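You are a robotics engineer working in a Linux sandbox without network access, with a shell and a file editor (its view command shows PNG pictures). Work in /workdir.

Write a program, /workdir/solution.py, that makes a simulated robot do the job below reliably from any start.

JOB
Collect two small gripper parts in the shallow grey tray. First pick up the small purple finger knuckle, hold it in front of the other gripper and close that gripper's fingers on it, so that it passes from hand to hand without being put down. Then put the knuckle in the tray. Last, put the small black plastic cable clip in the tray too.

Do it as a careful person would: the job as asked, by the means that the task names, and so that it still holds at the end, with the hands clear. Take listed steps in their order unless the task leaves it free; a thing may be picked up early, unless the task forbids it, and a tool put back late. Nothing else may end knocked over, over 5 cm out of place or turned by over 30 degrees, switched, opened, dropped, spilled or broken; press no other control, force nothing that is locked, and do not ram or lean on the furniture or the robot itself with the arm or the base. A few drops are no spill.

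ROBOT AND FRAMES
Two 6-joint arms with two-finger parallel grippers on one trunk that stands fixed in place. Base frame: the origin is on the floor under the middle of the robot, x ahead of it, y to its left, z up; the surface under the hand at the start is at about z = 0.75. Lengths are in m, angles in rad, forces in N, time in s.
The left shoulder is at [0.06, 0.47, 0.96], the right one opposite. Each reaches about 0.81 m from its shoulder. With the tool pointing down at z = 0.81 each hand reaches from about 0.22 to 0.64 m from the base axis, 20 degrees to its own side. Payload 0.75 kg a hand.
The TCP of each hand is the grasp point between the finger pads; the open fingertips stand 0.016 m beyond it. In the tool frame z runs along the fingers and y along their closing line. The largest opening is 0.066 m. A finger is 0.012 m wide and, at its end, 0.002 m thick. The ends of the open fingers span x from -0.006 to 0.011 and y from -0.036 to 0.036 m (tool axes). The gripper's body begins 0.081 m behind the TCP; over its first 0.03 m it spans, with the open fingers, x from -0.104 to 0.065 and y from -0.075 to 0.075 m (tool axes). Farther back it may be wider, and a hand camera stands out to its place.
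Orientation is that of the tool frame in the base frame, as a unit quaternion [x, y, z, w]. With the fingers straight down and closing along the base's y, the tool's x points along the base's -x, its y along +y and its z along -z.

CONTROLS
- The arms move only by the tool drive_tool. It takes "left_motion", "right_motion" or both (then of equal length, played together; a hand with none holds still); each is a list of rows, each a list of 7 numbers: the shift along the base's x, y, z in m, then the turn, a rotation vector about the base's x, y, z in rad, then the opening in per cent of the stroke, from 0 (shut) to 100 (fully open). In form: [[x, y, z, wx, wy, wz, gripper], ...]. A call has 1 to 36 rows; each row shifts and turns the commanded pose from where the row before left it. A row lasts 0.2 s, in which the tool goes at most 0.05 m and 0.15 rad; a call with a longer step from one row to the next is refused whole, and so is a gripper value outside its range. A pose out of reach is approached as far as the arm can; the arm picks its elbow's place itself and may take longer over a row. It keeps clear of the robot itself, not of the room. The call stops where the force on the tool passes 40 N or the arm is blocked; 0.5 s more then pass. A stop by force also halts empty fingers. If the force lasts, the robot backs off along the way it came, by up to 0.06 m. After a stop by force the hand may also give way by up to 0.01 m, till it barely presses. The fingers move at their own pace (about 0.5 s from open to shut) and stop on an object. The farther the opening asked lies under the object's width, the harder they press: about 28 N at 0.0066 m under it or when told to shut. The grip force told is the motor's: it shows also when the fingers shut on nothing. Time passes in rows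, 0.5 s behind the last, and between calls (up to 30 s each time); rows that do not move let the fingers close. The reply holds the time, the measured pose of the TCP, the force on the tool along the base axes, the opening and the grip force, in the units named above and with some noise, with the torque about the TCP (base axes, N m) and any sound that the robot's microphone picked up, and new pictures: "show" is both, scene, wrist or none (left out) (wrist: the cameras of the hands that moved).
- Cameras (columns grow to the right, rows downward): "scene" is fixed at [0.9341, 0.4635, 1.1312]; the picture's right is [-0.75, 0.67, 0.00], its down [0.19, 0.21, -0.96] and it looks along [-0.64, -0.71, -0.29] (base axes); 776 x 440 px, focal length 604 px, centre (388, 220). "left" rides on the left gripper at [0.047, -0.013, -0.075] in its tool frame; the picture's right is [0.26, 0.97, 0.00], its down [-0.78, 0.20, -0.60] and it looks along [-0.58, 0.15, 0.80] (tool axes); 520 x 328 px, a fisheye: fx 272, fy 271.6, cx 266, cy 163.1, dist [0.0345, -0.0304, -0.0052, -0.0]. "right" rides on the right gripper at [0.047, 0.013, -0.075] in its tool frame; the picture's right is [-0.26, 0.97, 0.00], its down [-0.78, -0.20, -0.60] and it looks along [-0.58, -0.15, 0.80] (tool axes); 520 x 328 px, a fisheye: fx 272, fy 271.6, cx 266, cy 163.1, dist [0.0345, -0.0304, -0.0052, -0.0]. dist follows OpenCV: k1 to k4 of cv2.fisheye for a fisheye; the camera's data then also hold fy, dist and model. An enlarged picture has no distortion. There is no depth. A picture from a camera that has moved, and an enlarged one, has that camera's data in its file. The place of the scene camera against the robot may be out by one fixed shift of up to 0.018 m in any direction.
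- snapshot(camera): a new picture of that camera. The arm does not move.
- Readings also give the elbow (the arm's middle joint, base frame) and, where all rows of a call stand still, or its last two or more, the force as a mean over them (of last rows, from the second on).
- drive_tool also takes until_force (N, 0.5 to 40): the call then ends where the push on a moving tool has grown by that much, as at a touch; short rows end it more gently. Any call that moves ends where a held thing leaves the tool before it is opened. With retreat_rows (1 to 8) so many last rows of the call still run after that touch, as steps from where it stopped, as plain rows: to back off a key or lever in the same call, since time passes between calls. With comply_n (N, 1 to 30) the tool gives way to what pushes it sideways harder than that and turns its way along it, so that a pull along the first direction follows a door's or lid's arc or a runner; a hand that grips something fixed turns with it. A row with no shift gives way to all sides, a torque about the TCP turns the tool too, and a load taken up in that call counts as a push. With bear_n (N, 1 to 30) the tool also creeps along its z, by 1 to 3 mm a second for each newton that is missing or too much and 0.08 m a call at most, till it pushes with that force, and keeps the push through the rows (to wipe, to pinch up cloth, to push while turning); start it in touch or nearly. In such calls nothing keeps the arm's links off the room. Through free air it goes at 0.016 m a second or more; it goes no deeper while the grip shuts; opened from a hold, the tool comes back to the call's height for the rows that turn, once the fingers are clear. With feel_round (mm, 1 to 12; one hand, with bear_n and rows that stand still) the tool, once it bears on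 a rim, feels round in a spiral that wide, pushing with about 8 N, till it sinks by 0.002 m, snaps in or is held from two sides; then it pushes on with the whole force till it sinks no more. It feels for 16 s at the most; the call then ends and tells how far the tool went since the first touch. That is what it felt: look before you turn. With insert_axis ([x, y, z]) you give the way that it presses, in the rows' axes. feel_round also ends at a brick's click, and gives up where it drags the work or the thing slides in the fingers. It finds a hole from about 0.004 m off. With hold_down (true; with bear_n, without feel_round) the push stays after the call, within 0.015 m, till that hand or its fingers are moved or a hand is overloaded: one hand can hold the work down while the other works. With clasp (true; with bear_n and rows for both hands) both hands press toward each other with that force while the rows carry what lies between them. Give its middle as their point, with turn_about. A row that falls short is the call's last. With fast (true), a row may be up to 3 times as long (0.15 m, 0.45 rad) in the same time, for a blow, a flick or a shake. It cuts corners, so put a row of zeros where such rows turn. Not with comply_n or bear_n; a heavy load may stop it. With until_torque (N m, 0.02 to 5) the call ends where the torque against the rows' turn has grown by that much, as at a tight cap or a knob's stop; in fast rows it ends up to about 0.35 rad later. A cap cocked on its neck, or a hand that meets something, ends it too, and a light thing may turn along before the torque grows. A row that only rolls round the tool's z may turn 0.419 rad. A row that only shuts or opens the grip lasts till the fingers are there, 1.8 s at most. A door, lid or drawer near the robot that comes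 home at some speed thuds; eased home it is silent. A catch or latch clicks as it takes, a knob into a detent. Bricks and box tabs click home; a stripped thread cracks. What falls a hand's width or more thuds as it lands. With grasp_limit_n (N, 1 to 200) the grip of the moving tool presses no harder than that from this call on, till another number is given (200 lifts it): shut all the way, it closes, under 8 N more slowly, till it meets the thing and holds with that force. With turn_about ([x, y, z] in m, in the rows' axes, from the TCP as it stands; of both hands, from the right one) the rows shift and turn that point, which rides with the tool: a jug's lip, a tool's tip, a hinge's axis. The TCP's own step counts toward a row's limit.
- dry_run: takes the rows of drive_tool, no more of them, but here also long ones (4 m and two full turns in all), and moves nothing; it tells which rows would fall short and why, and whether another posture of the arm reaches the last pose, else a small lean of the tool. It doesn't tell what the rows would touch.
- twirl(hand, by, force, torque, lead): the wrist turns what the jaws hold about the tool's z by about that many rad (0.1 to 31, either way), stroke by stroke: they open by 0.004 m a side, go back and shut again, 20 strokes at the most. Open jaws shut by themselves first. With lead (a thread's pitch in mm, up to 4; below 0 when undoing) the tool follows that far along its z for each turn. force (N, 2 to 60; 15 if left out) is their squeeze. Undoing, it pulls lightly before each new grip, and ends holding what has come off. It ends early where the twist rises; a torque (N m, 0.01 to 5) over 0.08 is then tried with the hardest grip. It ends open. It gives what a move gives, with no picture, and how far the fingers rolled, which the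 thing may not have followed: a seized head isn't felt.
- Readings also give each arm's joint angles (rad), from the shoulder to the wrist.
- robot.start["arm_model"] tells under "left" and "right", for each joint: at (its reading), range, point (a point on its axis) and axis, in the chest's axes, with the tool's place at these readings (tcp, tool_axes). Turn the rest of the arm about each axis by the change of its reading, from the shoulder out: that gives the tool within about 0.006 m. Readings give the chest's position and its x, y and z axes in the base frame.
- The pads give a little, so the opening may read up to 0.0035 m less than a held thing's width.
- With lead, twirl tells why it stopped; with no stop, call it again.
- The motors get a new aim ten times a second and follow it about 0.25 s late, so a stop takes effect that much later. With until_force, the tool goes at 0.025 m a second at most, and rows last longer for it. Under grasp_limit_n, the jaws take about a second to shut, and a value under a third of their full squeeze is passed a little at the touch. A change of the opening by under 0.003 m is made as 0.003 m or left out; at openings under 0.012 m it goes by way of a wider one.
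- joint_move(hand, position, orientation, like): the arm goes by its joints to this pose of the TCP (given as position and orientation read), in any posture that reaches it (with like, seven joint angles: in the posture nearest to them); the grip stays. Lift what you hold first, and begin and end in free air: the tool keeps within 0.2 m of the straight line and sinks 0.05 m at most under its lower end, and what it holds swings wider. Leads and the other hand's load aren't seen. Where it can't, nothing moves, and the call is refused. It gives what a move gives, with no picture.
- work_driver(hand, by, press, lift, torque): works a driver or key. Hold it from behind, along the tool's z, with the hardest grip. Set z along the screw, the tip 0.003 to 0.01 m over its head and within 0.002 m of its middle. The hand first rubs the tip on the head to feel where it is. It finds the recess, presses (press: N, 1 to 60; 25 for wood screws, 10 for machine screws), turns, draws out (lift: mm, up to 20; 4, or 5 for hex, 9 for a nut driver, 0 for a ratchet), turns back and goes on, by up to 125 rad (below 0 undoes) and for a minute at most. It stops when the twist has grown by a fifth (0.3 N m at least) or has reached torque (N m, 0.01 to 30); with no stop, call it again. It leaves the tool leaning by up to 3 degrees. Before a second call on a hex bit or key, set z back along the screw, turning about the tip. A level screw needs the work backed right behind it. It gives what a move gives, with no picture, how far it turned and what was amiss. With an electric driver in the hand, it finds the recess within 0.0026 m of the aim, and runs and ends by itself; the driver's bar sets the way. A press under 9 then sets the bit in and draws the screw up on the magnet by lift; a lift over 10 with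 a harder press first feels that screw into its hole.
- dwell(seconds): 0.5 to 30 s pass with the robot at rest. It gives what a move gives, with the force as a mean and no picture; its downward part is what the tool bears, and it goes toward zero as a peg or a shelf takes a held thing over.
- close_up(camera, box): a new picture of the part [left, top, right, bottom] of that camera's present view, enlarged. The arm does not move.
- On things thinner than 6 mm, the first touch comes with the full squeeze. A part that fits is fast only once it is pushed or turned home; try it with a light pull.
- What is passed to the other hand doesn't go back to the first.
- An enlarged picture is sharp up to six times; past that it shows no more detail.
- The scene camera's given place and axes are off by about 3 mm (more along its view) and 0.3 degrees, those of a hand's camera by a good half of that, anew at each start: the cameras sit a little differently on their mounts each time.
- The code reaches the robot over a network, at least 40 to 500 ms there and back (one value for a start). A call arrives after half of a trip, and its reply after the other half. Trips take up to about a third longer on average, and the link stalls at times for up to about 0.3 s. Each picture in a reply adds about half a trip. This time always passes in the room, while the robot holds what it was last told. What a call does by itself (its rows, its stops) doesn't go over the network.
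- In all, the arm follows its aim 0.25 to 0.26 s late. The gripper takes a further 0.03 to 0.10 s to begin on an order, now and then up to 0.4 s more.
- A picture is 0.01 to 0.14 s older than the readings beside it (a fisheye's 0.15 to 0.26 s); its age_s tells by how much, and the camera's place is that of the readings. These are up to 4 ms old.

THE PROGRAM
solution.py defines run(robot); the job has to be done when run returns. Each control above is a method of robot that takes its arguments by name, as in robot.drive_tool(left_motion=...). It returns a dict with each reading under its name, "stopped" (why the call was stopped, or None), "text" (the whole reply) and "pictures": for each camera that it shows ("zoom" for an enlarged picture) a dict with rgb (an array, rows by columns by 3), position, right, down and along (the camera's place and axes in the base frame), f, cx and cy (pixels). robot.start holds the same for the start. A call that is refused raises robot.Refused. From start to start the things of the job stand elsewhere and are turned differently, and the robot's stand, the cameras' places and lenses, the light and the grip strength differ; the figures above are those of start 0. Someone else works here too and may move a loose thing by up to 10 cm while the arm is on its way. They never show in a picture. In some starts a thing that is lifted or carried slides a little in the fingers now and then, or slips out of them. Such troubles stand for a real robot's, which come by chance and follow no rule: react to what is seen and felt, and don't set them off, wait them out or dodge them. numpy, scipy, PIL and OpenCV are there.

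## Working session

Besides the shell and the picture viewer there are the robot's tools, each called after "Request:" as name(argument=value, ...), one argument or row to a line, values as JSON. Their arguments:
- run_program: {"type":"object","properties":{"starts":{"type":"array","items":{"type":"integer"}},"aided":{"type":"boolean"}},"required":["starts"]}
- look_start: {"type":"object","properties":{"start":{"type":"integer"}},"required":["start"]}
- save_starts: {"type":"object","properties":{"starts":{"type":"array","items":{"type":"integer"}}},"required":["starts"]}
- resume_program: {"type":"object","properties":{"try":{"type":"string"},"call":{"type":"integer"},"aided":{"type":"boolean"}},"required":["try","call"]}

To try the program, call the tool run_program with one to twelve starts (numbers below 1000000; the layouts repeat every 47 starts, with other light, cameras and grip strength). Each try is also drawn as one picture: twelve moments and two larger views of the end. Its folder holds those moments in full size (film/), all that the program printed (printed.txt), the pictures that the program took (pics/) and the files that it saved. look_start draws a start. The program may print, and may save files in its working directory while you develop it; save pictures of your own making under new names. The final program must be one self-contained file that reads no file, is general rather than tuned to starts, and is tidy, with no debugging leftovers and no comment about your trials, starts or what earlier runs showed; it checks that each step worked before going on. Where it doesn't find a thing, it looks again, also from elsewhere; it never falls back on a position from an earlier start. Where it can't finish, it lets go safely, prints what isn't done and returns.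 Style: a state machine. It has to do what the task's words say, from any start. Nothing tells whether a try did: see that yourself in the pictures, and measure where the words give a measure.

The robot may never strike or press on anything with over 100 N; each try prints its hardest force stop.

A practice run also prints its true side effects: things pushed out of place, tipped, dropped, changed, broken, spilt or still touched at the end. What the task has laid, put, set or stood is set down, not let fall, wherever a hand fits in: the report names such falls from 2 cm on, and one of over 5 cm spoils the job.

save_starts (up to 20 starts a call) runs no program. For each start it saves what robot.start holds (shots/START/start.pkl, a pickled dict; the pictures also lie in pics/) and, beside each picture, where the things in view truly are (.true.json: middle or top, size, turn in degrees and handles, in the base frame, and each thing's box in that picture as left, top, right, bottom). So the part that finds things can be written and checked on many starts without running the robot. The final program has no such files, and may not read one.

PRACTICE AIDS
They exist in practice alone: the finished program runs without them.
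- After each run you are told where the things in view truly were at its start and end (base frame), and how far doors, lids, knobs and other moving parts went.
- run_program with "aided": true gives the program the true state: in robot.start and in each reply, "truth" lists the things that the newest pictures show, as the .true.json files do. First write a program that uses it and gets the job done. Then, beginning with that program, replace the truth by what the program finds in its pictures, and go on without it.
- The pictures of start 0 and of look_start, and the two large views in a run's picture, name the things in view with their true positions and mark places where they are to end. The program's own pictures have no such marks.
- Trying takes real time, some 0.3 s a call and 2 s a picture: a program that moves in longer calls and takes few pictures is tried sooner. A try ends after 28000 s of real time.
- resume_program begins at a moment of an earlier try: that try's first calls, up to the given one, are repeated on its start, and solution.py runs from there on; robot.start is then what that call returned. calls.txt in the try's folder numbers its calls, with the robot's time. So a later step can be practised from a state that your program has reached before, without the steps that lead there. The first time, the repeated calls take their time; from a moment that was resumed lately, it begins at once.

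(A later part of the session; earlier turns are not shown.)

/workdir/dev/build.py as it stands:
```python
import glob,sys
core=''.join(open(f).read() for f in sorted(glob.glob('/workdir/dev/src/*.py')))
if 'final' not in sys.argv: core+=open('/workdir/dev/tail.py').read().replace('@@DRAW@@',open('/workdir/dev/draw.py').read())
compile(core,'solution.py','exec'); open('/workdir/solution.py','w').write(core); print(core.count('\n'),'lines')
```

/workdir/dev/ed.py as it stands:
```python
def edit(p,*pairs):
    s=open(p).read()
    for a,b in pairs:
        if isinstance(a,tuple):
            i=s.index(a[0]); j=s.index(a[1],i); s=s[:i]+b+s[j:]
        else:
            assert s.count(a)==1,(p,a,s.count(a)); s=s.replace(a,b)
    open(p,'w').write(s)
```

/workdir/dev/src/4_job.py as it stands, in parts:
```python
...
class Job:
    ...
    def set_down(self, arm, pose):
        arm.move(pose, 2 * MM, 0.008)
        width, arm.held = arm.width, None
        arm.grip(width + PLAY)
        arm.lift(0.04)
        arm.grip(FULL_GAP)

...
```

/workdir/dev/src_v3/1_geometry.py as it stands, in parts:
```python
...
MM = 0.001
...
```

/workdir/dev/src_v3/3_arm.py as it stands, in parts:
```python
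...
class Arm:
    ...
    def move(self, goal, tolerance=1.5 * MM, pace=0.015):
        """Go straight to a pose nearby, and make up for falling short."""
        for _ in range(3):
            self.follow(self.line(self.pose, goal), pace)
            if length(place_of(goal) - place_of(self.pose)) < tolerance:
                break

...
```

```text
truly, at the end (base frame, m): small purple finger knuckle middle [0.478, -0.16, 0.76], turned -143.0 degrees; parts tray middle [0.506, -0.164, 0.76], turned -165.0 degrees; black cable clip middle [0.531, -0.154, 0.759], turned -145.0 degrees; large stepper motor shaft middle [0.296, -0.233, 0.809], turned to 0.0 degrees (shut 0.0, open 360.0); large stepper motor middle [0.295, -0.229, 0.775], turned 110.0 degrees; boom signal wire middle [0.535, -0.433, 0.98]; yellow motor strap middle [0.348, -0.238, 0.752], turned 63.0 degrees; boom servo wire middle [0.547, -0.438, 0.966]; boom forearm middle [0.517, -0.508, 1.056], turned to 0.0 degrees (shut 0.0, open 25.0); boom upper link middle [0.512, -0.539, 0.987], turned to -0.0 degrees (shut 0.0, open 20.0); boom video cable middle [0.581, -0.444, 0.98]; brown prototype board middle [0.35, -0.162, 0.752], turned 59.0 degrees; boom turntable middle [0.557, -0.449, 0.852], turned to -0.0 degrees (shut 0.0, open 20.0); camera head lead middle [0.626, -0.412, 1.01]; camera head middle [0.643, -0.364, 1.034], turned to 0.0 degrees (shut 0.0, open 40.0); lens focus ring middle [0.672, -0.327, 1.041], turned to 0.0 degrees (shut 0.0, open 120.0)
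truly, parts that move: large stepper motor shaft turns from 0 (shut) to 360 (open) degrees: 0 at the start, 0 to 0 on the way, 0 at the end; camera head turns from 0 (shut) to 40 (open) degrees: 0 at the start, 0 to 0 on the way, 0 at the end; lens focus ring turns from 0 (shut) to 120 (open) degrees: 0 at the start, 0 to 0 on the way, 0 at the end; boom turntable turns from 0 (shut) to 20 (open) degrees: -0 at the start, -0 to -0 on the way, -0 at the end; boom forearm turns from 0 (shut) to 25 (open) degrees: 0 at the start, 0 to 0 on the way, 0 at the end; boom upper link turns from 0 (shut) to 20 (open) degrees: -0 at the start, -0 to -0 on the way, -0 at the end; press ram slides from 0 (shut) to 34 (open) mm: 0 at the start, 0 to 0 on the way, 0 at the end
Done: the knuckle has passed from hand to hand, and it and the clip lie in the tray.

start 171: the program ran to its end; ended at 133 s after 80 calls; force stops 0; side effects: none; picture: runs/017_start171/film.png
truly, at the start (base frame, m): small purple finger knuckle middle [0.297, 0.048, 0.756], turned -1.0 degrees; parts tray middle [0.603, -0.129, 0.76], turned 32.0 degrees; black cable clip middle [0.376, 0.0, 0.755], turned 6.0 degrees; large stepper motor shaft middle [0.346, -0.233, 0.809], turned to 0.0 degrees (shut 0.0, open 360.0); large stepper motor middle [0.345, -0.229, 0.775], turned 110.0 degrees; brown prototype board middle [0.4, -0.162, 0.752], turned 59.0 degrees; yellow motor strap middle [0.398, -0.238, 0.752], turned 63.0 degrees; press lever middle [0.666, 0.43, 1.031], turned to -0.0 degrees (shut 0.0, open 125.0); boom signal wire middle [0.585, -0.433, 0.98]; boom servo wire middle [0.597, -0.438, 0.966]; press ram middle [0.74, 0.39, 0.903], slid to 0.0 (shut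 0.0, open 0.034); camera head middle [0.693, -0.364, 1.034], turned to 0.0 degrees (shut 0.0, open 40.0); boom video cable middle [0.631, -0.444, 0.98]; boom forearm middle [0.567, -0.508, 1.056], turned to 0.0 degrees (shut 0.0, open 25.0); lens focus ring middle [0.722, -0.327, 1.041], turned to 0.0 degrees (shut 0.0, open 120.0); camera head lead middle [0.676, -0.412, 1.01]
truly, at the end (base frame, m): small purple finger knuckle middle [0.62, -0.116, 0.76], turned -146.0 degrees; parts tray middle [0.603, -0.129, 0.76], turned 32.0 degrees; black cable clip middle [0.568, -0.15, 0.759], turned 33.0 degrees; large stepper motor shaft middle [0.346, -0.233, 0.809], turned to 0.0 degrees (shut 0.0, open 360.0); large stepper motor middle [0.345, -0.229, 0.775], turned 110.0 degrees; yellow motor strap middle [0.398, -0.238, 0.752], turned 63.0 degrees; boom signal wire middle [0.585, -0.433, 0.98]; brown prototype board middle [0.4, -0.162, 0.752], turned 59.0 degrees; boom servo wire middle [0.597, -0.438, 0.966]; boom forearm middle [0.567, -0.508, 1.056], turned to 0.0 degrees (shut 0.0, open 25.0); boom upper link middle [0.562, -0.539, 0.987], turned to -0.0 degrees (shut 0.0, open 20.0); boom video cable middle [0.631, -0.444, 0.98]; boom turntable middle [0.607, -0.449, 0.852], turned to -0.0 degrees (shut 0.0, open 20.0); press lever middle [0.666, 0.43, 1.031], turned to -0.0 degrees (shut 0.0, open 125.0); camera head lead middle [0.676, -0.412, 1.01]; camera head middle [0.693, -0.364, 1.034], turned to 0.0 degrees (shut 0.0, open 40.0)
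truly, parts that move: large stepper motor shaft turns from 0 (shut) to 360 (open) degrees: 0 at the start, 0 to 0 on the way, 0 at the end; press lever turns from 0 (shut) to 125 (open) degrees: -0 at the start, -0 to -0 on the way, -0 at the end; press ram slides from 0 (shut) to 34 (open) mm: 0 at the start, 0 to 0 on the way, 0 at the end; camera head turns from 0 (shut) to 40 (open) degrees: 0 at the start, 0 to 0 on the way, 0 at the end; boom forearm turns from 0 (shut) to 25 (open) degrees: 0 at the start, 0 to 0 on the way, 0 at the end; lens focus ring turns from 0 (shut) to 120 (open) degrees: 0 at the start, 0 to 0 on the way, 0 at the end; boom upper link turns from 0 (shut) to 20 (open) degrees: -0 at the start, -0 to -0 on the way, -0 at the end; boom turntable turns from 0 (shut) to 20 (open) degrees: -0 at the start, -0 to -0 on the way, -0 at the end
Done: the knuckle has passed from hand to hand, and it and the clip lie in the tray.

start 141: the program ran to its end; ended at 151 s after 95 calls; force stops 0; side effects: none; picture: runs/017_start141/film.png
truly, at the start (base frame, m): small purple finger knuckle middle [0.421, 0.026, 0.756], turned -121.0 degrees; parts tray middle [0.603, -0.077, 0.76], turned 2.0 degrees; black cable clip middle [0.44, -0.09, 0.755], turned 136.0 degrees; large stepper motor shaft middle [0.296, -0.233, 0.809], turned to 0.0 degrees (shut 0.0, open 360.0); large stepper motor middle [0.295, -0.229, 0.775], turned 110.0 degrees; yellow motor strap middle [0.348, -0.238, 0.752], turned 63.0 degrees; boom signal wire middle [0.535, -0.433, 0.98]; brown prototype board middle [0.35, -0.162, 0.752], turned 59.0 degrees; boom servo wire middle [0.547, -0.438, 0.966]; boom video cable middle [0.581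, -0.444, 0.98]; camera head middle [0.643, -0.364, 1.034], turned to 0.0 degrees (shut 0.0, open 40.0); boom forearm middle [0.517, -0.508, 1.056], turned to 0.0 degrees (shut 0.0, open 25.0); camera head lead middle [0.626, -0.412, 1.01]; lens focus ring middle [0.672, -0.327, 1.041], turned to 0.0 degrees (shut 0.0, open 120.0); boom turntable middle [0.557, -0.449, 0.852], turned to -0.0 degrees (shut 0.0, open 20.0); boom upper link middle [0.512, -0.539, 0.987], turned to -0.0 degrees (shut 0.0, open 20.0)
truly, at the end (base frame, m): small purple finger knuckle middle [0.622, -0.066, 0.76], turned -145.0 degrees; parts tray middle [0.605, -0.076, 0.76], turned 2.0 degrees; black cable clip middle [0.57, -0.079, 0.759], turned -175.0 degrees; large stepper motor shaft middle [0.296, -0.233, 0.809], turned to 0.0 degrees (shut 0.0, open 360.0); large stepper motor middle [0.295, -0.229, 0.775], turned 110.0 degrees; boom signal wire middle [0.535, -0.433, 0.98]; yellow motor strap middle [0.348, -0.238, 0.752], turned 63.0 degrees; boom servo wire middle [0.547, -0.438, 0.966]; boom forearm middle [0.517, -0.508, 1.056], turned to 0.0 degrees (shut 0.0, open 25.0); boom upper link middle [0.512, -0.539, 0.987], turned to -0.0 degrees (shut 0.0, open 20.0); brown prototype board middle [0.35, -0.162, 0.752], turned 59.0 degrees; boom video cable middle [0.581, -0.444, 0.98]; boom turntable middle [0.557, -0.449, 0.852], turned to -0.0 degrees (shut 0.0, open 20.0); camera head middle [0.643, -0.364, 1.034], turned to 0.0 degrees (shut 0.0, open 40.0); lens focus ring middle [0.672, -0.327, 1.041], turned to 0.0 degrees (shut 0.0, open 120.0); black base cable middle [0.548, -0.535, 0.781]
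truly, parts that move: large stepper motor shaft turns from 0 (shut) to 360 (open) degrees: 0 at the start, 0 to 0 on the way, 0 at the end; camera head turns from 0 (shut) to 40 (open) degrees: 0 at the start, 0 to 0 on the way, 0 at the end; boom forearm turns from 0 (shut) to 25 (open) degrees: 0 at the start, 0 to 0 on the way, 0 at the end; lens focus ring turns from 0 (shut) to 120 (open) degrees: 0 at the start, 0 to 0 on the way, 0 at the end; boom turntable turns from 0 (shut) to 20 (open) degrees: -0 at the start, -0 to -0 on the way, -0 at the end; boom upper link turns from 0 (shut) to 20 (open) degrees: -0 at the start, -0 to -0 on the way, -0 at the end; press ram slides from 0 (shut) to 34 (open) mm: 0 at the start, 0 to 0 on the way, 0 at the end; press lever turns from 0 (shut) to 125 (open) degrees: -0 at the start, -0 to -0 on the way, -0 at the end
Done: the knuckle has passed from hand to hand, and it and the clip lie in the tray.

start 142: the program ran to its end; ended at 160 s after 101 calls; force stops 0; side effects: none; picture: runs/017_start142/film.png
truly, at the start (base frame, m): small purple finger knuckle middle [0.407, 0.164, 0.756], turned -144.0 degrees; parts tray middle [0.622, -0.107, 0.76], turned 6.0 degrees; black cable clip middle [0.305, -0.097, 0.755], turned 172.0 degrees; large stepper motor shaft middle [0.296, -0.283, 0.809], turned to 0.0 degrees (shut 0.0, open 360.0); brown prototype board middle [0.35, -0.212, 0.752], turned 59.0 degrees; large stepper motor middle [0.295, -0.279, 0.775], turned 110.0 degrees; yellow motor strap middle [0.348, -0.288, 0.752], turned 63.0 degrees; press lever middle [0.616, 0.38, 1.031], turned to -0.0 degrees (shut 0.0, open 125.0); boom signal wire middle [0.535, -0.483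, 0.98]; lens focus ring middle [0.672, -0.377, 1.041], turned to 0.0 degrees (shut 0.0, open 120.0); camera head middle [0.643, -0.414, 1.034], turned to 0.0 degrees (shut 0.0, open 40.0); boom servo wire middle [0.547, -0.488, 0.966]; press ram middle [0.69, 0.34, 0.903], slid to 0.0 (shut 0.0, open 0.034); boom video cable middle [0.581, -0.494, 0.98]; camera head lead middle [0.626, -0.462, 1.01]
truly, at the end (base frame, m): small purple finger knuckle middle [0.648, -0.098, 0.76], turned -145.0 degrees; parts tray middle [0.623, -0.106, 0.76], turned 6.0 degrees; black cable clip middle [0.591, -0.11, 0.759], turned -144.0 degrees; large stepper motor shaft middle [0.296, -0.283, 0.809], turned to 0.0 degrees (shut 0.0, open 360.0); large stepper motor middle [0.295, -0.279, 0.775], turned 110.0 degrees; yellow motor strap middle [0.348, -0.288, 0.752], turned 63.0 degrees; brown prototype board middle [0.35, -0.212, 0.752], turned 59.0 degrees; boom signal wire middle [0.535, -0.483, 0.98]; boom servo wire middle [0.547, -0.488, 0.966]; boom forearm middle [0.517, -0.558, 1.056], turned to 0.0 degrees (shut 0.0, open 25.0); boom video cable middle [0.581, -0.494, 0.98]; press lever middle [0.616, 0.38, 1.031], turned to -0.0 degrees (shut 0.0, open 125.0); boom upper link middle [0.512, -0.589, 0.987], turned to -0.0 degrees (shut 0.0, open 20.0); boom turntable middle [0.557, -0.499, 0.852], turned to -0.0 degrees (shut 0.0, open 20.0); camera head lead middle [0.626, -0.462, 1.01]; camera head middle [0.643, -0.414, 1.034], turned to 0.0 degrees (shut 0.0, open 40.0)
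truly, parts that move: large stepper motor shaft turns from 0 (shut) to 360 (open) degrees: 0 at the start, 0 to 0 on the way, 0 at the end; press lever turns from 0 (shut) to 125 (open) degrees: -0 at the start, -0 to -0 on the way, -0 at the end; lens focus ring turns from 0 (shut) to 120 (open) degrees: 0 at the start, 0 to 0 on the way, 0 at the end; camera head turns from 0 (shut) to 40 (open) degrees: 0 at the start, 0 to 0 on the way, 0 at the end; press ram slides from 0 (shut) to 34 (open) mm: 0 at the start, 0 to 0 on the way, 0 at the end; boom forearm turns from 0 (shut) to 25 (open) degrees: 0 at the start, 0 to 0 on the way, 0 at the end; boom upper link turns from 0 (shut) to 20 (open) degrees: -0 at the start, -0 to -0 on the way, -0 at the end; boom turntable turns from 0 (shut) to 20 (open) degrees: -0 at the start, -0 to -0 on the way, -0 at the end
pick_clip: the cable clip is no longer where it was
Done: the knuckle has passed from hand to hand, and it and the clip lie in the tray.

start 151: the program ran to its end; ended at 154 s after 99 calls; force stops 0; side effects: none; picture: runs/017_start151/film.png
truly, at the start (base frame, m): small purple finger knuckle middle [0.494, 0.095, 0.756], turned 47.0 degrees; parts tray middle [0.577, -0.047, 0.76], turned 1.0 degrees; black cable clip middle [0.261, 0.044, 0.755], turned -107.0 degrees; large stepper motor shaft middle [0.296, -0.183, 0.809], turned to 0.0 degrees (shut 0.0, open 360.0); large stepper motor middle [0.295, -0.179, 0.775], turned 110.0 degrees; brown prototype board middle [0.35, -0.112, 0.752], turned 59.0 degrees; yellow motor strap middle [0.348, -0.188, 0.752], turned 63.0 degrees; boom signal wire middle [0.535, -0.383, 0.98]; boom servo wire middle [0.547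, -0.388, 0.966]; camera head middle [0.643, -0.314, 1.034], turned to 0.0 degrees (shut 0.0, open 40.0); boom video cable middle [0.581, -0.394, 0.98]; lens focus ring middle [0.672, -0.277, 1.041], turned to 0.0 degrees (shut 0.0, open 120.0); camera head lead middle [0.626, -0.362, 1.01]; boom turntable middle [0.557, -0.399, 0.852], turned to -0.0 degrees (shut 0.0, open 20.0); boom forearm middle [0.517, -0.458, 1.056], turned to 0.0 degrees (shut 0.0, open 25.0); boom upper link middle [0.512, -0.489, 0.987], turned to -0.0 degrees (shut 0.0, open 20.0)
truly, at the end (base frame, m): small purple finger knuckle middle [0.594, -0.038, 0.76], turned -142.0 degrees; parts tray middle [0.579, -0.052, 0.76], turned 2.0 degrees; black cable clip middle [0.548, -0.044, 0.759], turned -170.0 degrees; large stepper motor shaft middle [0.296, -0.183, 0.809], turned to 0.0 degrees (shut 0.0, open 360.0); boom signal wire middle [0.535, -0.383, 0.98]; boom servo wire middle [0.547, -0.388, 0.966]; boom forearm middle [0.517, -0.458, 1.056], turned to 0.0 degrees (shut 0.0, open 25.0); large stepper motor middle [0.295, -0.179, 0.775], turned 110.0 degrees; boom upper link middle [0.512, -0.489, 0.987], turned to -0.0 degrees (shut 0.0, open 20.0); yellow motor strap middle [0.348, -0.188, 0.752], turned 63.0 degrees; boom video cable middle [0.581, -0.394, 0.98]; boom turntable middle [0.557, -0.399, 0.852], turned to -0.0 degrees (shut 0.0, open 20.0); brown prototype board middle [0.35, -0.112, 0.752], turned 59.0 degrees; camera head lead middle [0.626, -0.362, 1.01]; camera head middle [0.643, -0.314, 1.034], turned to 0.0 degrees (shut 0.0, open 40.0); grey motor cable middle [0.569, -0.496, 0.816]
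truly, parts that move: large stepper motor shaft turns from 0 (shut) to 360 (open) degrees: 0 at the start, 0 to 0 on the way, 0 at the end; camera head turns from 0 (shut) to 40 (open) degrees: 0 at the start, 0 to 0 on the way, 0 at the end; lens focus ring turns from 0 (shut) to 120 (open) degrees: 0 at the start, 0 to 0 on the way, 0 at the end; boom turntable turns from 0 (shut) to 20 (open) degrees: -0 at the start, -0 to -0 on the way, -0 at the end; boom forearm turns from 0 (shut) to 25 (open) degrees: 0 at the start, 0 to 0 on the way, 0 at the end; boom upper link turns from 0 (shut) to 20 (open) degrees: -0 at the start, -0 to -0 on the way, -0 at the end; press lever turns from 0 (shut) to 125 (open) degrees: -0 at the start, -0 to -0 on the way, -0 at the end; press ram slides from 0 (shut) to 34 (open) mm: 0 at the start, 0 to 0 on the way, 0 at the end
pick_clip: the cable clip is no longer where it was
Done: the knuckle has passed from hand to hand, and it and the clip lie in the tray.

start 1002: the program ran to its end; ended at 149 s after 89 calls; force stops 0; side effects: none; picture: runs/017_start1002/film.png
truly, at the start (base frame, m): small purple finger knuckle middle [0.263, 0.029, 0.756], turned -73.0 degrees; parts tray middle [0.528, -0.184, 0.76], turned -67.0 degrees; black cable clip middle [0.307, -0.043, 0.755], turned 168.0 degrees; boom signal wire middle [0.535, -0.483, 0.98]; boom servo wire middle [0.547, -0.488, 0.966]; large stepper motor shaft middle [0.296, -0.283, 0.809], turned to 0.0 degrees (shut 0.0, open 360.0); boom video cable middle [0.581, -0.494, 0.98]; camera head middle [0.643, -0.414, 1.034], turned to 0.0 degrees (shut 0.0, open 40.0); camera head lead middle [0.626, -0.462, 1.01]; boom forearm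 middle [0.517, -0.558, 1.056], turned to 0.0 degrees (shut 0.0, open 25.0); lens focus ring middle [0.672, -0.377, 1.041], turned to 0.0 degrees (shut 0.0, open 120.0); large stepper motor middle [0.295, -0.279, 0.775], turned 110.0 degrees; yellow motor strap middle [0.348, -0.288, 0.752], turned 63.0 degrees; boom turntable middle [0.557, -0.499, 0.852], turned to -0.0 degrees (shut 0.0, open 20.0); boom upper link middle [0.512, -0.589, 0.987], turned to -0.0 degrees (shut 0.0, open 20.0); brown prototype board middle [0.35, -0.212, 0.752], turned 59.0 degrees
truly, at the end (base frame, m): small purple finger knuckle middle [0.52, -0.152, 0.76], turned 43.0 degrees; parts tray middle [0.53, -0.18, 0.76], turned -67.0 degrees; black cable clip middle [0.542, -0.212, 0.759], turned -155.0 degrees; large stepper motor shaft middle [0.296, -0.283, 0.809], turned to 0.0 degrees (shut 0.0, open 360.0); large stepper motor middle [0.295, -0.279, 0.775], turned 110.0 degrees; yellow motor strap middle [0.348, -0.288, 0.752], turned 63.0 degrees; brown prototype board middle [0.35, -0.212, 0.752], turned 59.0 degrees; boom signal wire middle [0.535, -0.483, 0.98]; boom servo wire middle [0.547, -0.488, 0.966]; press lever middle [0.616, 0.38, 1.031], turned to -0.0 degrees (shut 0.0, open 125.0); boom forearm middle [0.517, -0.558, 1.056], turned to 0.0 degrees (shut 0.0, open 25.0); boom video cable middle [0.581, -0.494, 0.98]; boom upper link middle [0.512, -0.589, 0.987], turned to -0.0 degrees (shut 0.0, open 20.0); boom turntable middle [0.557, -0.499, 0.852], turned to -0.0 degrees (shut 0.0, open 20.0); camera head lead middle [0.626, -0.462, 1.01]; camera head middle [0.643, -0.414, 1.034], turned to 0.0 degrees (shut 0.0, open 40.0)
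truly, parts that move: large stepper motor shaft turns from 0 (shut) to 360 (open) degrees: 0 at the start, 0 to 0 on the way, 0 at the end; camera head turns from 0 (shut) to 40 (open) degrees: 0 at the start, 0 to 0 on the way, 0 at the end; boom forearm turns from 0 (shut) to 25 (open) degrees: 0 at the start, 0 to 0 on the way, 0 at the end; lens focus ring turns from 0 (shut) to 120 (open) degrees: 0 at the start, 0 to 0 on the way, 0 at the end; boom turntable turns from 0 (shut) to 20 (open) degrees: -0 at the start, -0 to -0 on the way, -0 at the end; boom upper link turns from 0 (shut) to 20 (open) degrees: -0 at the start, -0 to -0 on the way, -0 at the end; press lever turns from 0 (shut) to 125 (open) degrees: -0 at the start, -0 to -0 on the way, -0 at the end; press ram slides from 0 (shut) to 34 (open) mm: 0 at the start, 0 to 0 on the way, 0 at the end
Done: the knuckle has passed from hand to hand, and it and the clip lie in the tray.

start 20417: the program ran to its end; ended at 141 s after 86 calls; force stops 0; side effects: none; picture: runs/017_start20417/film.png
truly, at the start (base frame, m): small purple finger knuckle middle [0.555, 0.078, 0.756], turned -169.0 degrees; parts tray middle [0.621, -0.04, 0.76], turned -3.0 degrees; black cable clip middle [0.356, -0.029, 0.755], turned 133.0 degrees; large stepper motor shaft middle [0.346, -0.183, 0.809], turned to 0.0 degrees (shut 0.0, open 360.0); large stepper motor middle [0.345, -0.179, 0.775], turned 110.0 degrees; brown prototype board middle [0.4, -0.111, 0.752], turned 59.0 degrees; yellow motor strap middle [0.398, -0.187, 0.752], turned 63.0 degrees; boom signal wire middle [0.585, -0.383, 0.98]; boom servo wire middle [0.597, -0.388, 0.966]; boom forearm middle [0.567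, -0.458, 1.056], turned to 0.0 degrees (shut 0.0, open 25.0); boom video cable middle [0.631, -0.394, 0.98]; camera head middle [0.693, -0.314, 1.034], turned to 0.0 degrees (shut 0.0, open 40.0); press lever middle [0.666, 0.48, 1.031], turned to -0.0 degrees (shut 0.0, open 125.0); camera head lead middle [0.676, -0.362, 1.01]; lens focus ring middle [0.722, -0.277, 1.041], turned to 0.0 degrees (shut 0.0, open 120.0); boom upper link middle [0.562, -0.489, 0.987], turned to -0.0 degrees (shut 0.0, open 20.0)
truly, at the end (base frame, m): small purple finger knuckle middle [0.636, -0.046, 0.76], turned 79.0 degrees; parts tray middle [0.621, -0.04, 0.76], turned -3.0 degrees; black cable clip middle [0.592, -0.046, 0.759], turned 35.0 degrees; large stepper motor middle [0.345, -0.179, 0.775], turned 110.0 degrees; boom signal wire middle [0.585, -0.383, 0.98]; boom forearm middle [0.567, -0.458, 1.056], turned to 0.0 degrees (shut 0.0, open 25.0); yellow motor strap middle [0.398, -0.187, 0.752], turned 63.0 degrees; boom servo wire middle [0.597, -0.388, 0.966]; boom upper link middle [0.562, -0.489, 0.987], turned to -0.0 degrees (shut 0.0, open 20.0); boom video cable middle [0.631, -0.394, 0.98]; brown prototype board middle [0.4, -0.111, 0.752], turned 59.0 degrees; boom turntable middle [0.607, -0.399, 0.852], turned to -0.0 degrees (shut 0.0, open 20.0); camera head lead middle [0.676, -0.362, 1.01]; press lever middle [0.666, 0.48, 1.031], turned to -0.0 degrees (shut 0.0, open 125.0); camera head middle [0.693, -0.314, 1.034], turned to 0.0 degrees (shut 0.0, open 40.0); grey motor cable middle [0.619, -0.496, 0.816]
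truly, parts that move: large stepper motor shaft turns from 0 (shut) to 360 (open) degrees: 0 at the start, 0 to 0 on the way, 0 at the end; boom forearm turns from 0 (shut) to 25 (open) degrees: 0 at the start, 0 to 0 on the way, 0 at the end; camera head turns from 0 (shut) to 40 (open) degrees: 0 at the start, 0 to 0 on the way, 0 at the end; press lever turns from 0 (shut) to 125 (open) degrees: -0 at the start, -0 to -0 on the way, -0 at the end; lens focus ring turns from 0 (shut) to 120 (open) degrees: 0 at the start, 0 to 0 on the way, 0 at the end; boom upper link turns from 0 (shut) to 20 (open) degrees: -0 at the start, -0 to -0 on the way, -0 at the end; boom turntable turns from 0 (shut) to 20 (open) degrees: -0 at the start, -0 to -0 on the way, -0 at the end
Done: the knuckle has passed from hand to hand, and it and the clip lie in the tray.

start 333333: the program ran to its end; ended at 146 s after 96 calls; force stops 0; side effects: none; picture: runs/017_start333333/film.png
truly, at the start (base frame, m): small purple finger knuckle middle [0.301, 0.151, 0.756], turned 163.0 degrees; parts tray middle [0.546, 0.091, 0.76], turned -68.0 degrees; black cable clip middle [0.266, 0.027, 0.755], turned 155.0 degrees; press lever middle [0.616, 0.48, 1.031], turned to -0.0 degrees (shut 0.0, open 125.0); large stepper motor shaft middle [0.296, -0.183, 0.809], turned to 0.0 degrees (shut 0.0, open 360.0); brown prototype board middle [0.35, -0.111, 0.752], turned 59.0 degrees; press ram middle [0.69, 0.44, 0.903], slid to 0.0 (shut 0.0, open 0.034); large stepper motor middle [0.295, -0.179, 0.775], turned 110.0 degrees; yellow motor strap middle [0.348, -0.187, 0.752], turned 63.0 degrees; boom signal wire middle [0.535, -0.383, 0.98]; mug middle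 [0.77, 0.26, 0.797], turned 60.0 degrees; lens focus ring middle [0.672, -0.277, 1.041], turned to 0.0 degrees (shut 0.0, open 120.0); camera head middle [0.643, -0.314, 1.034], turned to 0.0 degrees (shut 0.0, open 40.0); boom servo wire middle [0.547, -0.388, 0.966]; boom video cable middle [0.581, -0.394, 0.98]; camera head lead middle [0.626, -0.362, 1.01]
truly, at the end (base frame, m): small purple finger knuckle middle [0.571, 0.06, 0.76], turned -39.0 degrees; parts tray middle [0.546, 0.091, 0.76], turned -68.0 degrees; black cable clip middle [0.548, 0.116, 0.759], turned 153.0 degrees; large stepper motor shaft middle [0.296, -0.183, 0.809], turned to 0.0 degrees (shut 0.0, open 360.0); boom signal wire middle [0.535, -0.383, 0.98]; boom servo wire middle [0.547, -0.388, 0.966]; boom forearm middle [0.517, -0.458, 1.056], turned to 0.0 degrees (shut 0.0, open 25.0); large stepper motor middle [0.295, -0.179, 0.775], turned 110.0 degrees; boom upper link middle [0.512, -0.489, 0.987], turned to -0.0 degrees (shut 0.0, open 20.0); yellow motor strap middle [0.348, -0.187, 0.752], turned 63.0 degrees; boom video cable middle [0.581, -0.394, 0.98]; boom turntable middle [0.557, -0.399, 0.852], turned to -0.0 degrees (shut 0.0, open 20.0); camera head lead middle [0.626, -0.362, 1.01]; brown prototype board middle [0.35, -0.111, 0.752], turned 59.0 degrees; camera head middle [0.643, -0.314, 1.034], turned to 0.0 degrees (shut 0.0, open 40.0); press lever middle [0.616, 0.48, 1.031], turned to -0.0 degrees (shut 0.0, open 125.0)
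truly, parts that move: press lever turns from 0 (shut) to 125 (open) degrees: -0 at the start, -0 to -0 on the way, -0 at the end; large stepper motor shaft turns from 0 (shut) to 360 (open) degrees: 0 at the start, 0 to 0 on the way, 0 at the end; press ram slides from 0 (shut) to 34 (open) mm: 0 at the start, 0 to 0 on the way, 0 at the end; lens focus ring turns from 0 (shut) to 120 (open) degrees: 0 at the start, 0 to 0 on the way, 0 at the end; camera head turns from 0 (shut) to 40 (open) degrees: 0 at the start, 0 to 0 on the way, 0 at the end; boom turntable turns from 0 (shut) to 20 (open) degrees: -0 at the start, -0 to -0 on the way, -0 at the end; boom forearm turns from 0 (shut) to 25 (open) degrees: 0 at the start, 0 to 0 on the way, 0 at the end; boom upper link turns from 0 (shut) to 20 (open) degrees: -0 at the start, -0 to -0 on the way, -0 at the end
Done: the knuckle has passed from hand to hand, and it and the clip lie in the tray.

start 765432: the program ran to its end; ended at 157 s after 84 calls; force stops 0; side effects: none; picture: runs/017_start765432/film.png
truly, at the start (base frame, m): small purple finger knuckle middle [0.543, 0.032, 0.756], turned -73.0 degrees; parts tray middle [0.56, -0.098, 0.76], turned 10.0 degrees; black cable clip middle [0.355, -0.163, 0.755], turned 21.0 degrees; large stepper motor shaft middle [0.346, -0.283, 0.809], turned to 0.0 degrees (shut 0.0, open 360.0); large stepper motor middle [0.345, -0.279, 0.775], turned 110.0 degrees; brown prototype board middle [0.4, -0.212, 0.752], turned 59.0 degrees; yellow motor strap middle [0.398, -0.288, 0.752], turned 63.0 degrees; boom signal wire middle [0.585, -0.483, 0.98]; boom servo wire middle [0.597, -0.488, 0.966]; camera head middle [0.693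, -0.414, 1.034], turned to 0.0 degrees (shut 0.0, open 40.0); boom video cable middle [0.631, -0.494, 0.98]; lens focus ring middle [0.722, -0.377, 1.041], turned to 0.0 degrees (shut 0.0, open 120.0); camera head lead middle [0.676, -0.462, 1.01]; boom forearm middle [0.567, -0.558, 1.056], turned to 0.0 degrees (shut 0.0, open 25.0); boom turntable middle [0.607, -0.499, 0.852], turned to -0.0 degrees (shut 0.0, open 20.0); boom upper link middle [0.562, -0.589, 0.987], turned to -0.0 degrees (shut 0.0, open 20.0)
truly, at the end (base frame, m): small purple finger knuckle middle [0.537, -0.095, 0.76], turned -140.0 degrees; parts tray middle [0.56, -0.098, 0.76], turned 10.0 degrees; black cable clip middle [0.582, -0.088, 0.759], turned 36.0 degrees; large stepper motor shaft middle [0.346, -0.283, 0.809], turned to 0.0 degrees (shut 0.0, open 360.0); large stepper motor middle [0.345, -0.279, 0.775], turned 110.0 degrees; yellow motor strap middle [0.398, -0.288, 0.752], turned 63.0 degrees; brown prototype board middle [0.4, -0.212, 0.752], turned 59.0 degrees; boom signal wire middle [0.585, -0.483, 0.98]; boom servo wire middle [0.597, -0.488, 0.966]; boom forearm middle [0.567, -0.558, 1.056], turned to 0.0 degrees (shut 0.0, open 25.0); boom upper link middle [0.562, -0.589, 0.987], turned to -0.0 degrees (shut 0.0, open 20.0); boom turntable middle [0.607, -0.499, 0.852], turned to -0.0 degrees (shut 0.0, open 20.0); camera head middle [0.693, -0.414, 1.034], turned to 0.0 degrees (shut 0.0, open 40.0); lens focus ring middle [0.722, -0.377, 1.041], turned to 0.0 degrees (shut 0.0, open 120.0); black base cable middle [0.598, -0.585, 0.781]; press ram middle [0.74, 0.34, 0.903], slid to 0.0 (shut 0.0, open 0.034)
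truly, parts that move: large stepper motor shaft turns from 0 (shut) to 360 (open) degrees: 0 at the start, 0 to 0 on the way, 0 at the end; camera head turns from 0 (shut) to 40 (open) degrees: 0 at the start, 0 to 0 on the way, 0 at the end; lens focus ring turns from 0 (shut) to 120 (open) degrees: 0 at the start, 0 to 0 on the way, 0 at the end; boom forearm turns from 0 (shut) to 25 (open) degrees: 0 at the start, 0 to 0 on the way, 0 at the end; boom turntable turns from 0 (shut) to 20 (open) degrees: -0 at the start, -0 to -0 on the way, -0 at the end; boom upper link turns from 0 (shut) to 20 (open) degrees: -0 at the start, -0 to -0 on the way, -0 at the end; press ram slides from 0 (shut) to 34 (open) mm: 0 at the start, 0 to 0 on the way, 0 at the end; press lever turns from 0 (shut) to 125 (open) degrees: -0 at the start, -0 to -0 on the way, -0 at the end
Done: the knuckle has passed from hand to hand, and it and the clip lie in the tray.
```

```bash
cd /workdir/runs; for d in 015_* 016_*; do echo -n "${d:9} "; grep -B1 -E "grip 2[5-8] ->" $d/log.txt | grep -E " move " | awk '{z=$0; sub(/.*move /,"",z); print z}' | sed -E 's/ +/ /g; s/\[ ?[-0-9.]+ [-0-9.]+ ([0-9.]+) ?\] tilt/z\1 t/; s/[0-9.]+deg//' | tr '\n' '|'; echo; done; ls 017_start151 017_start151/film; head -3 017_start151/calls.txt
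```

```text
170 z759.2 t 20 err [ 0.5 -0.6 1. ]  n 1 F [ 1.2 0. -1.4]|z760.7 t 15 err [0.8 0.5 0.9]  n 2 F [-5.1 -3.3 -0.2]|
172 z762.3 t 15 err [0.3 0.7 0.5]  n 1 F [-3.4 -4.1 -2.3]|z764.2 t 20 err [ 1.1 -1.2 0.5]  n 1 F [ 6.6 4.9 -1.1]|
173 z754.6 t 15 err [ 1.1 -0.7 1.5]  n 2 F [ 0.4 0.9 -1.5]|z757.7 t 0 err [0.2 0.2 0.3]  n 2 F [ 0. 1.5 -3.6]|
174 z762.5 t 25 err [-0.3 0.3 0.3]  n 2 F [-10.9 -8.3 -0.7]|z763.9 t 10 err [-0.1 0.3 -1.9]  n 2 F [ 4.6 3.1 -2.7]|
175 z757.8 t 20 err [1.4 0.7 0.7]  n 2 F [ 1. -0.6 -0.3]|z759.9 t 0 err [ 0.9 -1. 1.3]  n 3 F [ 12.3 -10.2 -2. ]|
176 z764.5 t 30 err [-0.6 -1. -1.1]  n 2 F [ 6.9 2.3 -0.3]|z758.4 t 20 err [1.3 1.4 2.6]  n 3 F [-0.2 0. 1.9]|
177 z760.9 t 25 err [-0.4 0.1 -0.5]  n 1 F [ 4. 1.1 -3.1]|z761.8 t 10 err [-0.2 -0.3 -1.3]  n 3 F [-4.4 -2.4 -0.8]|
178 z763.4 t 15 err [0.2 1.1 1.4]  n 2 F [0. 0. 0.]|z768.7 t 25 err [0.6 0.9 0.2]  n 2 F [ 9.2 6.8 -2.2]|
179 z758.7 t 20 err [-0.8 0.1 1.2]  n 1 F [-2.7 -0.6 -0.6]|z756.2 t 0 err [-1. -0.4 0.6]  n 1 F [-6. -4.1 -2.6]|
180 z757.4 t 35 err [ 0.1 -0.2 -1.1]  n 2 F [-2.8 -2.1 -0.2]|z760.6 t 20 err [-0.9 -0.6 -0.7]  n 1 F [ 3.8 3. -2.5]|
181 z760. t 25 err [-0. -1.1 -0.6]  n 2 F [-12.3 -8.9 -0.7]|z764.4 t 15 err [0.9 0.2 1.6]  n 2 F [ 1.5 0.1 -2.4]|
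182 z765.3 t 35 err [2.7 0.1 3.3]  n 3 F [-6.7 -5.4 -2. ]|z764.2 t 25 err [ 0.7 0.3 -1.4]  n 2 F [11.1 8.3 -1.5]|
145 z764.1 t 20 err [-1.2 -0.8 0.5]  n 1 F [6.7 2. 0.7]|z760.7 t 5 err [0.9 0.3 0.8]  n 1 F [-2.4 -0.9 -2.2]|
150 z757. t 15 err [-0.6 1.2 1.2]  n 1 F [-10.8 9.4 -0.3]|z760.4 t 20 err [-0.2 -0. 0.5]  n 2 F [-12. 10.1 -1.6]|
152 z754.7 t 40 err [-0.2 -0.1 0.7]  n 2 F [-1.3 -0.3 0.9]|z759.3 t 30 err [1.2 0.8 1.9]  n 3 F [-8. -4.7 -0.8]|
153 z765.4 t 20 err [-1.1 1.3 -0.1]  n 2 F [-11.5 -5.4 -0.4]|z764.2 t 5 err [-1.3 0.3 -1.1]  n 2 F [-7.3 -2.7 -3.1]|
154 z764. t 35 err [-0.4 0.9 0.5]  n 2 F [ 2. 1.7 -0.3]|z765.2 t 25 err [ 0.3 -0.8 -1.2]  n 2 F [-15.5 -9.6 -2.2]|
155 z756.9 t 35 err [-1.2 0.8 -1. ]  n 3 F [7. 6.1 0.5]|z763.9 t 35 err [0.3 0.6 1.4]  n 2 F [-10.6 -8.6 -2. ]|
160 z768.9 t 40 err [2.3 0.6 3.3]  n 3 F [15. 10.7 -0.1]|z772.5 t 35 err [1.5 0.5 4.1]  n 3 F [-6.6 -5.6 0. ]|
163 z759.9 t 20 err [-0.1 -0.9 1.4]  n 1 F [-10.1 -7.5 0. ]|z761.1 t 15 err [0.9 1. 1.4]  n 3 F [ 5.8 4.3 -2.1]|
167 z761. t 40 err [-0.5 -1.4 1. ]  n 1 F [-11.5 -10.9 -0.3]|z767.4 t 25 err [ 0.3 0.2 -1.3]  n 2 F [-8.4 -5. 0.2]|
183 z768.1 t 35 err [ 0.7 -1.9 2.5]  n 3 F [-3.6 2.9 0.4]|z762.3 t 25 err [-1.6 -0.8 0.8]  n 1 F [-1. 0.6 -1.2]|
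184 z759.6 t 25 err [-1.5 -0.8 0. ]  n 1 F [-16. -6.8 0.6]|z763.1 t 20 err [ 0.6 0.2 -0.5]  n 2 F [-13.5 -8.6 -2.3]|
187 z757. t 35 err [2.2 2.9 2.5]  n 3 F [-7.9 -7.9 -0.2]|z762.2 t 25 err [-0.8 -0.7 -0.3]  n 1 F [-2.4 -3.6 -2.3]|
017_start151:
calls.txt
film
film.png
pics
printed.txt
solution.py

017_start151/film:
00_0s.png
01_1s.png
02_19s.png
03_33s.png
04_46s.png
05_68s.png
06_80s.png
07_96s.png
08_103s.png
09_117s.png
10_138s.png
11_154s.png
1 0.1 s close_up
2 0.2 s close_up
3 0.4 s snapshot
```

```bash
cd /workdir/dev && python - <<'E'
from ed import edit
edit('src/4_job.py',
('''        arm.move(pose, 2 * MM, 0.008)
''','''        arm.move(pose, 5 * MM, 0.008)
'''))
E
python build.py final
```

```text
1261 lines
```

Request:
run_program(
  starts=[4710,5082,9917,12345,27182,31415,50505,86420,123456,424242,600613,918273],
)

```text
start 4710: the program ran to its end; ended at 151 s after 94 calls; force stops 0; side effects: none; picture: runs/018_start4710/film.png
truly, at the start (base frame, m): small purple finger knuckle middle [0.494, 0.095, 0.756], turned 47.0 degrees; parts tray middle [0.577, -0.047, 0.76], turned 1.0 degrees; black cable clip middle [0.261, 0.044, 0.755], turned -107.0 degrees; large stepper motor shaft middle [0.296, -0.183, 0.809], turned to 0.0 degrees (shut 0.0, open 360.0); large stepper motor middle [0.295, -0.179, 0.775], turned 110.0 degrees; brown prototype board middle [0.35, -0.112, 0.752], turned 59.0 degrees; yellow motor strap middle [0.348, -0.188, 0.752], turned 63.0 degrees; boom signal wire middle [0.535, -0.383, 0.98]; boom servo wire middle [0.547, -0.388, 0.966]; camera head middle [0.643, -0.314, 1.034], turned to 0.0 degrees (shut 0.0, open 40.0); boom video cable middle [0.581, -0.394, 0.98]; lens focus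 ring middle [0.672, -0.277, 1.041], turned to 0.0 degrees (shut 0.0, open 120.0); boom forearm middle [0.517, -0.458, 1.056], turned to 0.0 degrees (shut 0.0, open 25.0); camera head lead middle [0.626, -0.362, 1.01]; boom turntable middle [0.557, -0.399, 0.852], turned to -0.0 degrees (shut 0.0, open 20.0); boom upper link middle [0.512, -0.489, 0.987], turned to -0.0 degrees (shut 0.0, open 20.0)
truly, at the end (base frame, m): small purple finger knuckle middle [0.597, -0.053, 0.76], turned -120.0 degrees; parts tray middle [0.576, -0.046, 0.76], turned 1.0 degrees; black cable clip middle [0.544, -0.042, 0.759], turned -173.0 degrees; large stepper motor shaft middle [0.296, -0.183, 0.809], turned to 0.0 degrees (shut 0.0, open 360.0); boom signal wire middle [0.535, -0.383, 0.98]; boom servo wire middle [0.547, -0.388, 0.966]; boom forearm middle [0.517, -0.458, 1.056], turned to 0.0 degrees (shut 0.0, open 25.0); large stepper motor middle [0.295, -0.179, 0.775], turned 110.0 degrees; boom upper link middle [0.512, -0.489, 0.987], turned to -0.0 degrees (shut 0.0, open 20.0); yellow motor strap middle [0.348, -0.188, 0.752], turned 63.0 degrees; boom video cable middle [0.581, -0.394, 0.98]; boom turntable middle [0.557, -0.399, 0.852], turned to -0.0 degrees (shut 0.0, open 20.0); camera head lead middle [0.626, -0.362, 1.01]; brown prototype board middle [0.35, -0.112, 0.752], turned 59.0 degrees; camera head middle [0.643, -0.314, 1.034], turned to 0.0 degrees (shut 0.0, open 40.0); lens focus ring middle [0.672, -0.277, 1.041], turned to 0.0 degrees (shut 0.0, open 120.0)
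truly, parts that move: large stepper motor shaft turns from 0 (shut) to 360 (open) degrees: 0 at the start, 0 to 0 on the way, 0 at the end; camera head turns from 0 (shut) to 40 (open) degrees: 0 at the start, 0 to 0 on the way, 0 at the end; lens focus ring turns from 0 (shut) to 120 (open) degrees: 0 at the start, 0 to 0 on the way, 0 at the end; boom forearm turns from 0 (shut) to 25 (open) degrees: 0 at the start, 0 to 0 on the way, 0 at the end; boom turntable turns from 0 (shut) to 20 (open) degrees: -0 at the start, -0 to -0 on the way, -0 at the end; boom upper link turns from 0 (shut) to 20 (open) degrees: -0 at the start, -0 to -0 on the way, -0 at the end; press ram slides from 0 (shut) to 34 (open) mm: 0 at the start, 0 to 0 on the way, 0 at the end; press lever turns from 0 (shut) to 125 (open) degrees: -0 at the start, -0 to -0 on the way, -0 at the end
Done: the knuckle has passed from hand to hand, and it and the clip lie in the tray.

start 5082: the program ran to its end; ended at 146 s after 88 calls; force stops 0; side effects: none; picture: runs/018_start5082/film.png
truly, at the start (base frame, m): small purple finger knuckle middle [0.34, 0.075, 0.756], turned 174.0 degrees; parts tray middle [0.527, -0.034, 0.76], turned 143.0 degrees; black cable clip middle [0.307, -0.057, 0.755], turned 120.0 degrees; large stepper motor shaft middle [0.296, -0.233, 0.809], turned to 0.0 degrees (shut 0.0, open 360.0); large stepper motor middle [0.295, -0.229, 0.775], turned 110.0 degrees; brown prototype board middle [0.35, -0.161, 0.752], turned 59.0 degrees; yellow motor strap middle [0.348, -0.237, 0.752], turned 63.0 degrees; boom signal wire middle [0.535, -0.433, 0.98]; boom servo wire middle [0.547, -0.438, 0.966]; camera head middle [0.643,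 -0.364, 1.034], turned to 0.0 degrees (shut 0.0, open 40.0); lens focus ring middle [0.672, -0.327, 1.041], turned to 0.0 degrees (shut 0.0, open 120.0); boom video cable middle [0.581, -0.444, 0.98]; boom forearm middle [0.517, -0.508, 1.056], turned to 0.0 degrees (shut 0.0, open 25.0); boom turntable middle [0.557, -0.449, 0.852], turned to -0.0 degrees (shut 0.0, open 20.0); boom upper link middle [0.512, -0.539, 0.987], turned to -0.0 degrees (shut 0.0, open 20.0); press lever middle [0.616, 0.43, 1.031], turned to -0.0 degrees (shut 0.0, open 125.0)
truly, at the end (base frame, m): small purple finger knuckle middle [0.552, -0.052, 0.76], turned 41.0 degrees; parts tray middle [0.527, -0.034, 0.76], turned 143.0 degrees; black cable clip middle [0.495, -0.038, 0.759], turned 36.0 degrees; large stepper motor shaft middle [0.296, -0.233, 0.809], turned to 0.0 degrees (shut 0.0, open 360.0); large stepper motor middle [0.295, -0.229, 0.775], turned 110.0 degrees; boom signal wire middle [0.535, -0.433, 0.98]; yellow motor strap middle [0.348, -0.237, 0.752], turned 63.0 degrees; boom servo wire middle [0.547, -0.438, 0.966]; boom forearm middle [0.517, -0.508, 1.056], turned to 0.0 degrees (shut 0.0, open 25.0); boom upper link middle [0.512, -0.539, 0.987], turned to -0.0 degrees (shut 0.0, open 20.0); brown prototype board middle [0.35, -0.161, 0.752], turned 59.0 degrees; boom video cable middle [0.581, -0.444, 0.98]; boom turntable middle [0.557, -0.449, 0.852], turned to -0.0 degrees (shut 0.0, open 20.0); press lever middle [0.616, 0.43, 1.031], turned to -0.0 degrees (shut 0.0, open 125.0); camera head middle [0.643, -0.364, 1.034], turned to 0.0 degrees (shut 0.0, open 40.0); lens focus ring middle [0.672, -0.327, 1.041], turned to 0.0 degrees (shut 0.0, open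 120.0)
truly, parts that move: large stepper motor shaft turns from 0 (shut) to 360 (open) degrees: 0 at the start, 0 to 0 on the way, 0 at the end; camera head turns from 0 (shut) to 40 (open) degrees: 0 at the start, 0 to 0 on the way, 0 at the end; lens focus ring turns from 0 (shut) to 120 (open) degrees: 0 at the start, 0 to 0 on the way, 0 at the end; boom forearm turns from 0 (shut) to 25 (open) degrees: 0 at the start, 0 to 0 on the way, 0 at the end; boom turntable turns from 0 (shut) to 20 (open) degrees: -0 at the start, -0 to -0 on the way, -0 at the end; boom upper link turns from 0 (shut) to 20 (open) degrees: -0 at the start, -0 to -0 on the way, -0 at the end; press lever turns from 0 (shut) to 125 (open) degrees: -0 at the start, -0 to -0 on the way, -0 at the end; press ram slides from 0 (shut) to 34 (open) mm: 0 at the start, 0 to 0 on the way, 0 at the end
Done: the knuckle has passed from hand to hand, and it and the clip lie in the tray.

start 9917: the program ran to its end; ended at 139 s after 78 calls; force stops 0; side effects: none; picture: runs/018_start9917/film.png
truly, at the start (base frame, m): small purple finger knuckle middle [0.421, 0.026, 0.756], turned -121.0 degrees; parts tray middle [0.603, -0.077, 0.76], turned 2.0 degrees; black cable clip middle [0.44, -0.09, 0.755], turned 136.0 degrees; large stepper motor shaft middle [0.296, -0.233, 0.809], turned to 0.0 degrees (shut 0.0, open 360.0); large stepper motor middle [0.295, -0.229, 0.775], turned 110.0 degrees; yellow motor strap middle [0.348, -0.237, 0.752], turned 63.0 degrees; brown prototype board middle [0.35, -0.161, 0.752], turned 59.0 degrees; boom signal wire middle [0.535, -0.433, 0.98]; boom servo wire middle [0.547, -0.438, 0.966]; boom video cable middle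 [0.581, -0.444, 0.98]; camera head middle [0.643, -0.364, 1.034], turned to 0.0 degrees (shut 0.0, open 40.0); boom turntable middle [0.557, -0.449, 0.852], turned to -0.0 degrees (shut 0.0, open 20.0); camera head lead middle [0.626, -0.412, 1.01]; lens focus ring middle [0.672, -0.327, 1.041], turned to 0.0 degrees (shut 0.0, open 120.0); boom forearm middle [0.517, -0.508, 1.056], turned to 0.0 degrees (shut 0.0, open 25.0); boom upper link middle [0.512, -0.539, 0.987], turned to -0.0 degrees (shut 0.0, open 20.0)
truly, at the end (base frame, m): small purple finger knuckle middle [0.619, -0.07, 0.76], turned -147.0 degrees; parts tray middle [0.603, -0.077, 0.76], turned 2.0 degrees; black cable clip middle [0.571, -0.08, 0.759], turned -167.0 degrees; large stepper motor shaft middle [0.296, -0.233, 0.809], turned to 0.0 degrees (shut 0.0, open 360.0); large stepper motor middle [0.295, -0.229, 0.775], turned 110.0 degrees; boom signal wire middle [0.535, -0.433, 0.98]; yellow motor strap middle [0.348, -0.237, 0.752], turned 63.0 degrees; boom servo wire middle [0.547, -0.438, 0.966]; boom forearm middle [0.517, -0.508, 1.056], turned to 0.0 degrees (shut 0.0, open 25.0); brown prototype board middle [0.35, -0.161, 0.752], turned 59.0 degrees; boom upper link middle [0.512, -0.539, 0.987], turned to -0.0 degrees (shut 0.0, open 20.0); boom video cable middle [0.581, -0.444, 0.98]; boom turntable middle [0.557, -0.449, 0.852], turned to -0.0 degrees (shut 0.0, open 20.0); camera head lead middle [0.626, -0.412, 1.01]; camera head middle [0.643, -0.364, 1.034], turned to 0.0 degrees (shut 0.0, open 40.0); lens focus ring middle [0.672, -0.327, 1.041], turned to 0.0 degrees (shut 0.0, open 120.0)
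truly, parts that move: large stepper motor shaft turns from 0 (shut) to 360 (open) degrees: 0 at the start, 0 to 0 on the way, 0 at the end; camera head turns from 0 (shut) to 40 (open) degrees: 0 at the start, 0 to 0 on the way, 0 at the end; boom turntable turns from 0 (shut) to 20 (open) degrees: -0 at the start, -0 to -0 on the way, -0 at the end; lens focus ring turns from 0 (shut) to 120 (open) degrees: 0 at the start, 0 to 0 on the way, 0 at the end; boom forearm turns from 0 (shut) to 25 (open) degrees: 0 at the start, 0 to 0 on the way, 0 at the end; boom upper link turns from 0 (shut) to 20 (open) degrees: -0 at the start, -0 to -0 on the way, -0 at the end; press ram slides from 0 (shut) to 34 (open) mm: 0 at the start, 0 to 0 on the way, 0 at the end; press lever turns from 0 (shut) to 125 (open) degrees: -0 at the start, -0 to -0 on the way, -0 at the end
Done: the knuckle has passed from hand to hand, and it and the clip lie in the tray.

start 12345: the program ran to its end; ended at 135 s after 77 calls; force stops 0; side effects: none; picture: runs/018_start12345/film.png
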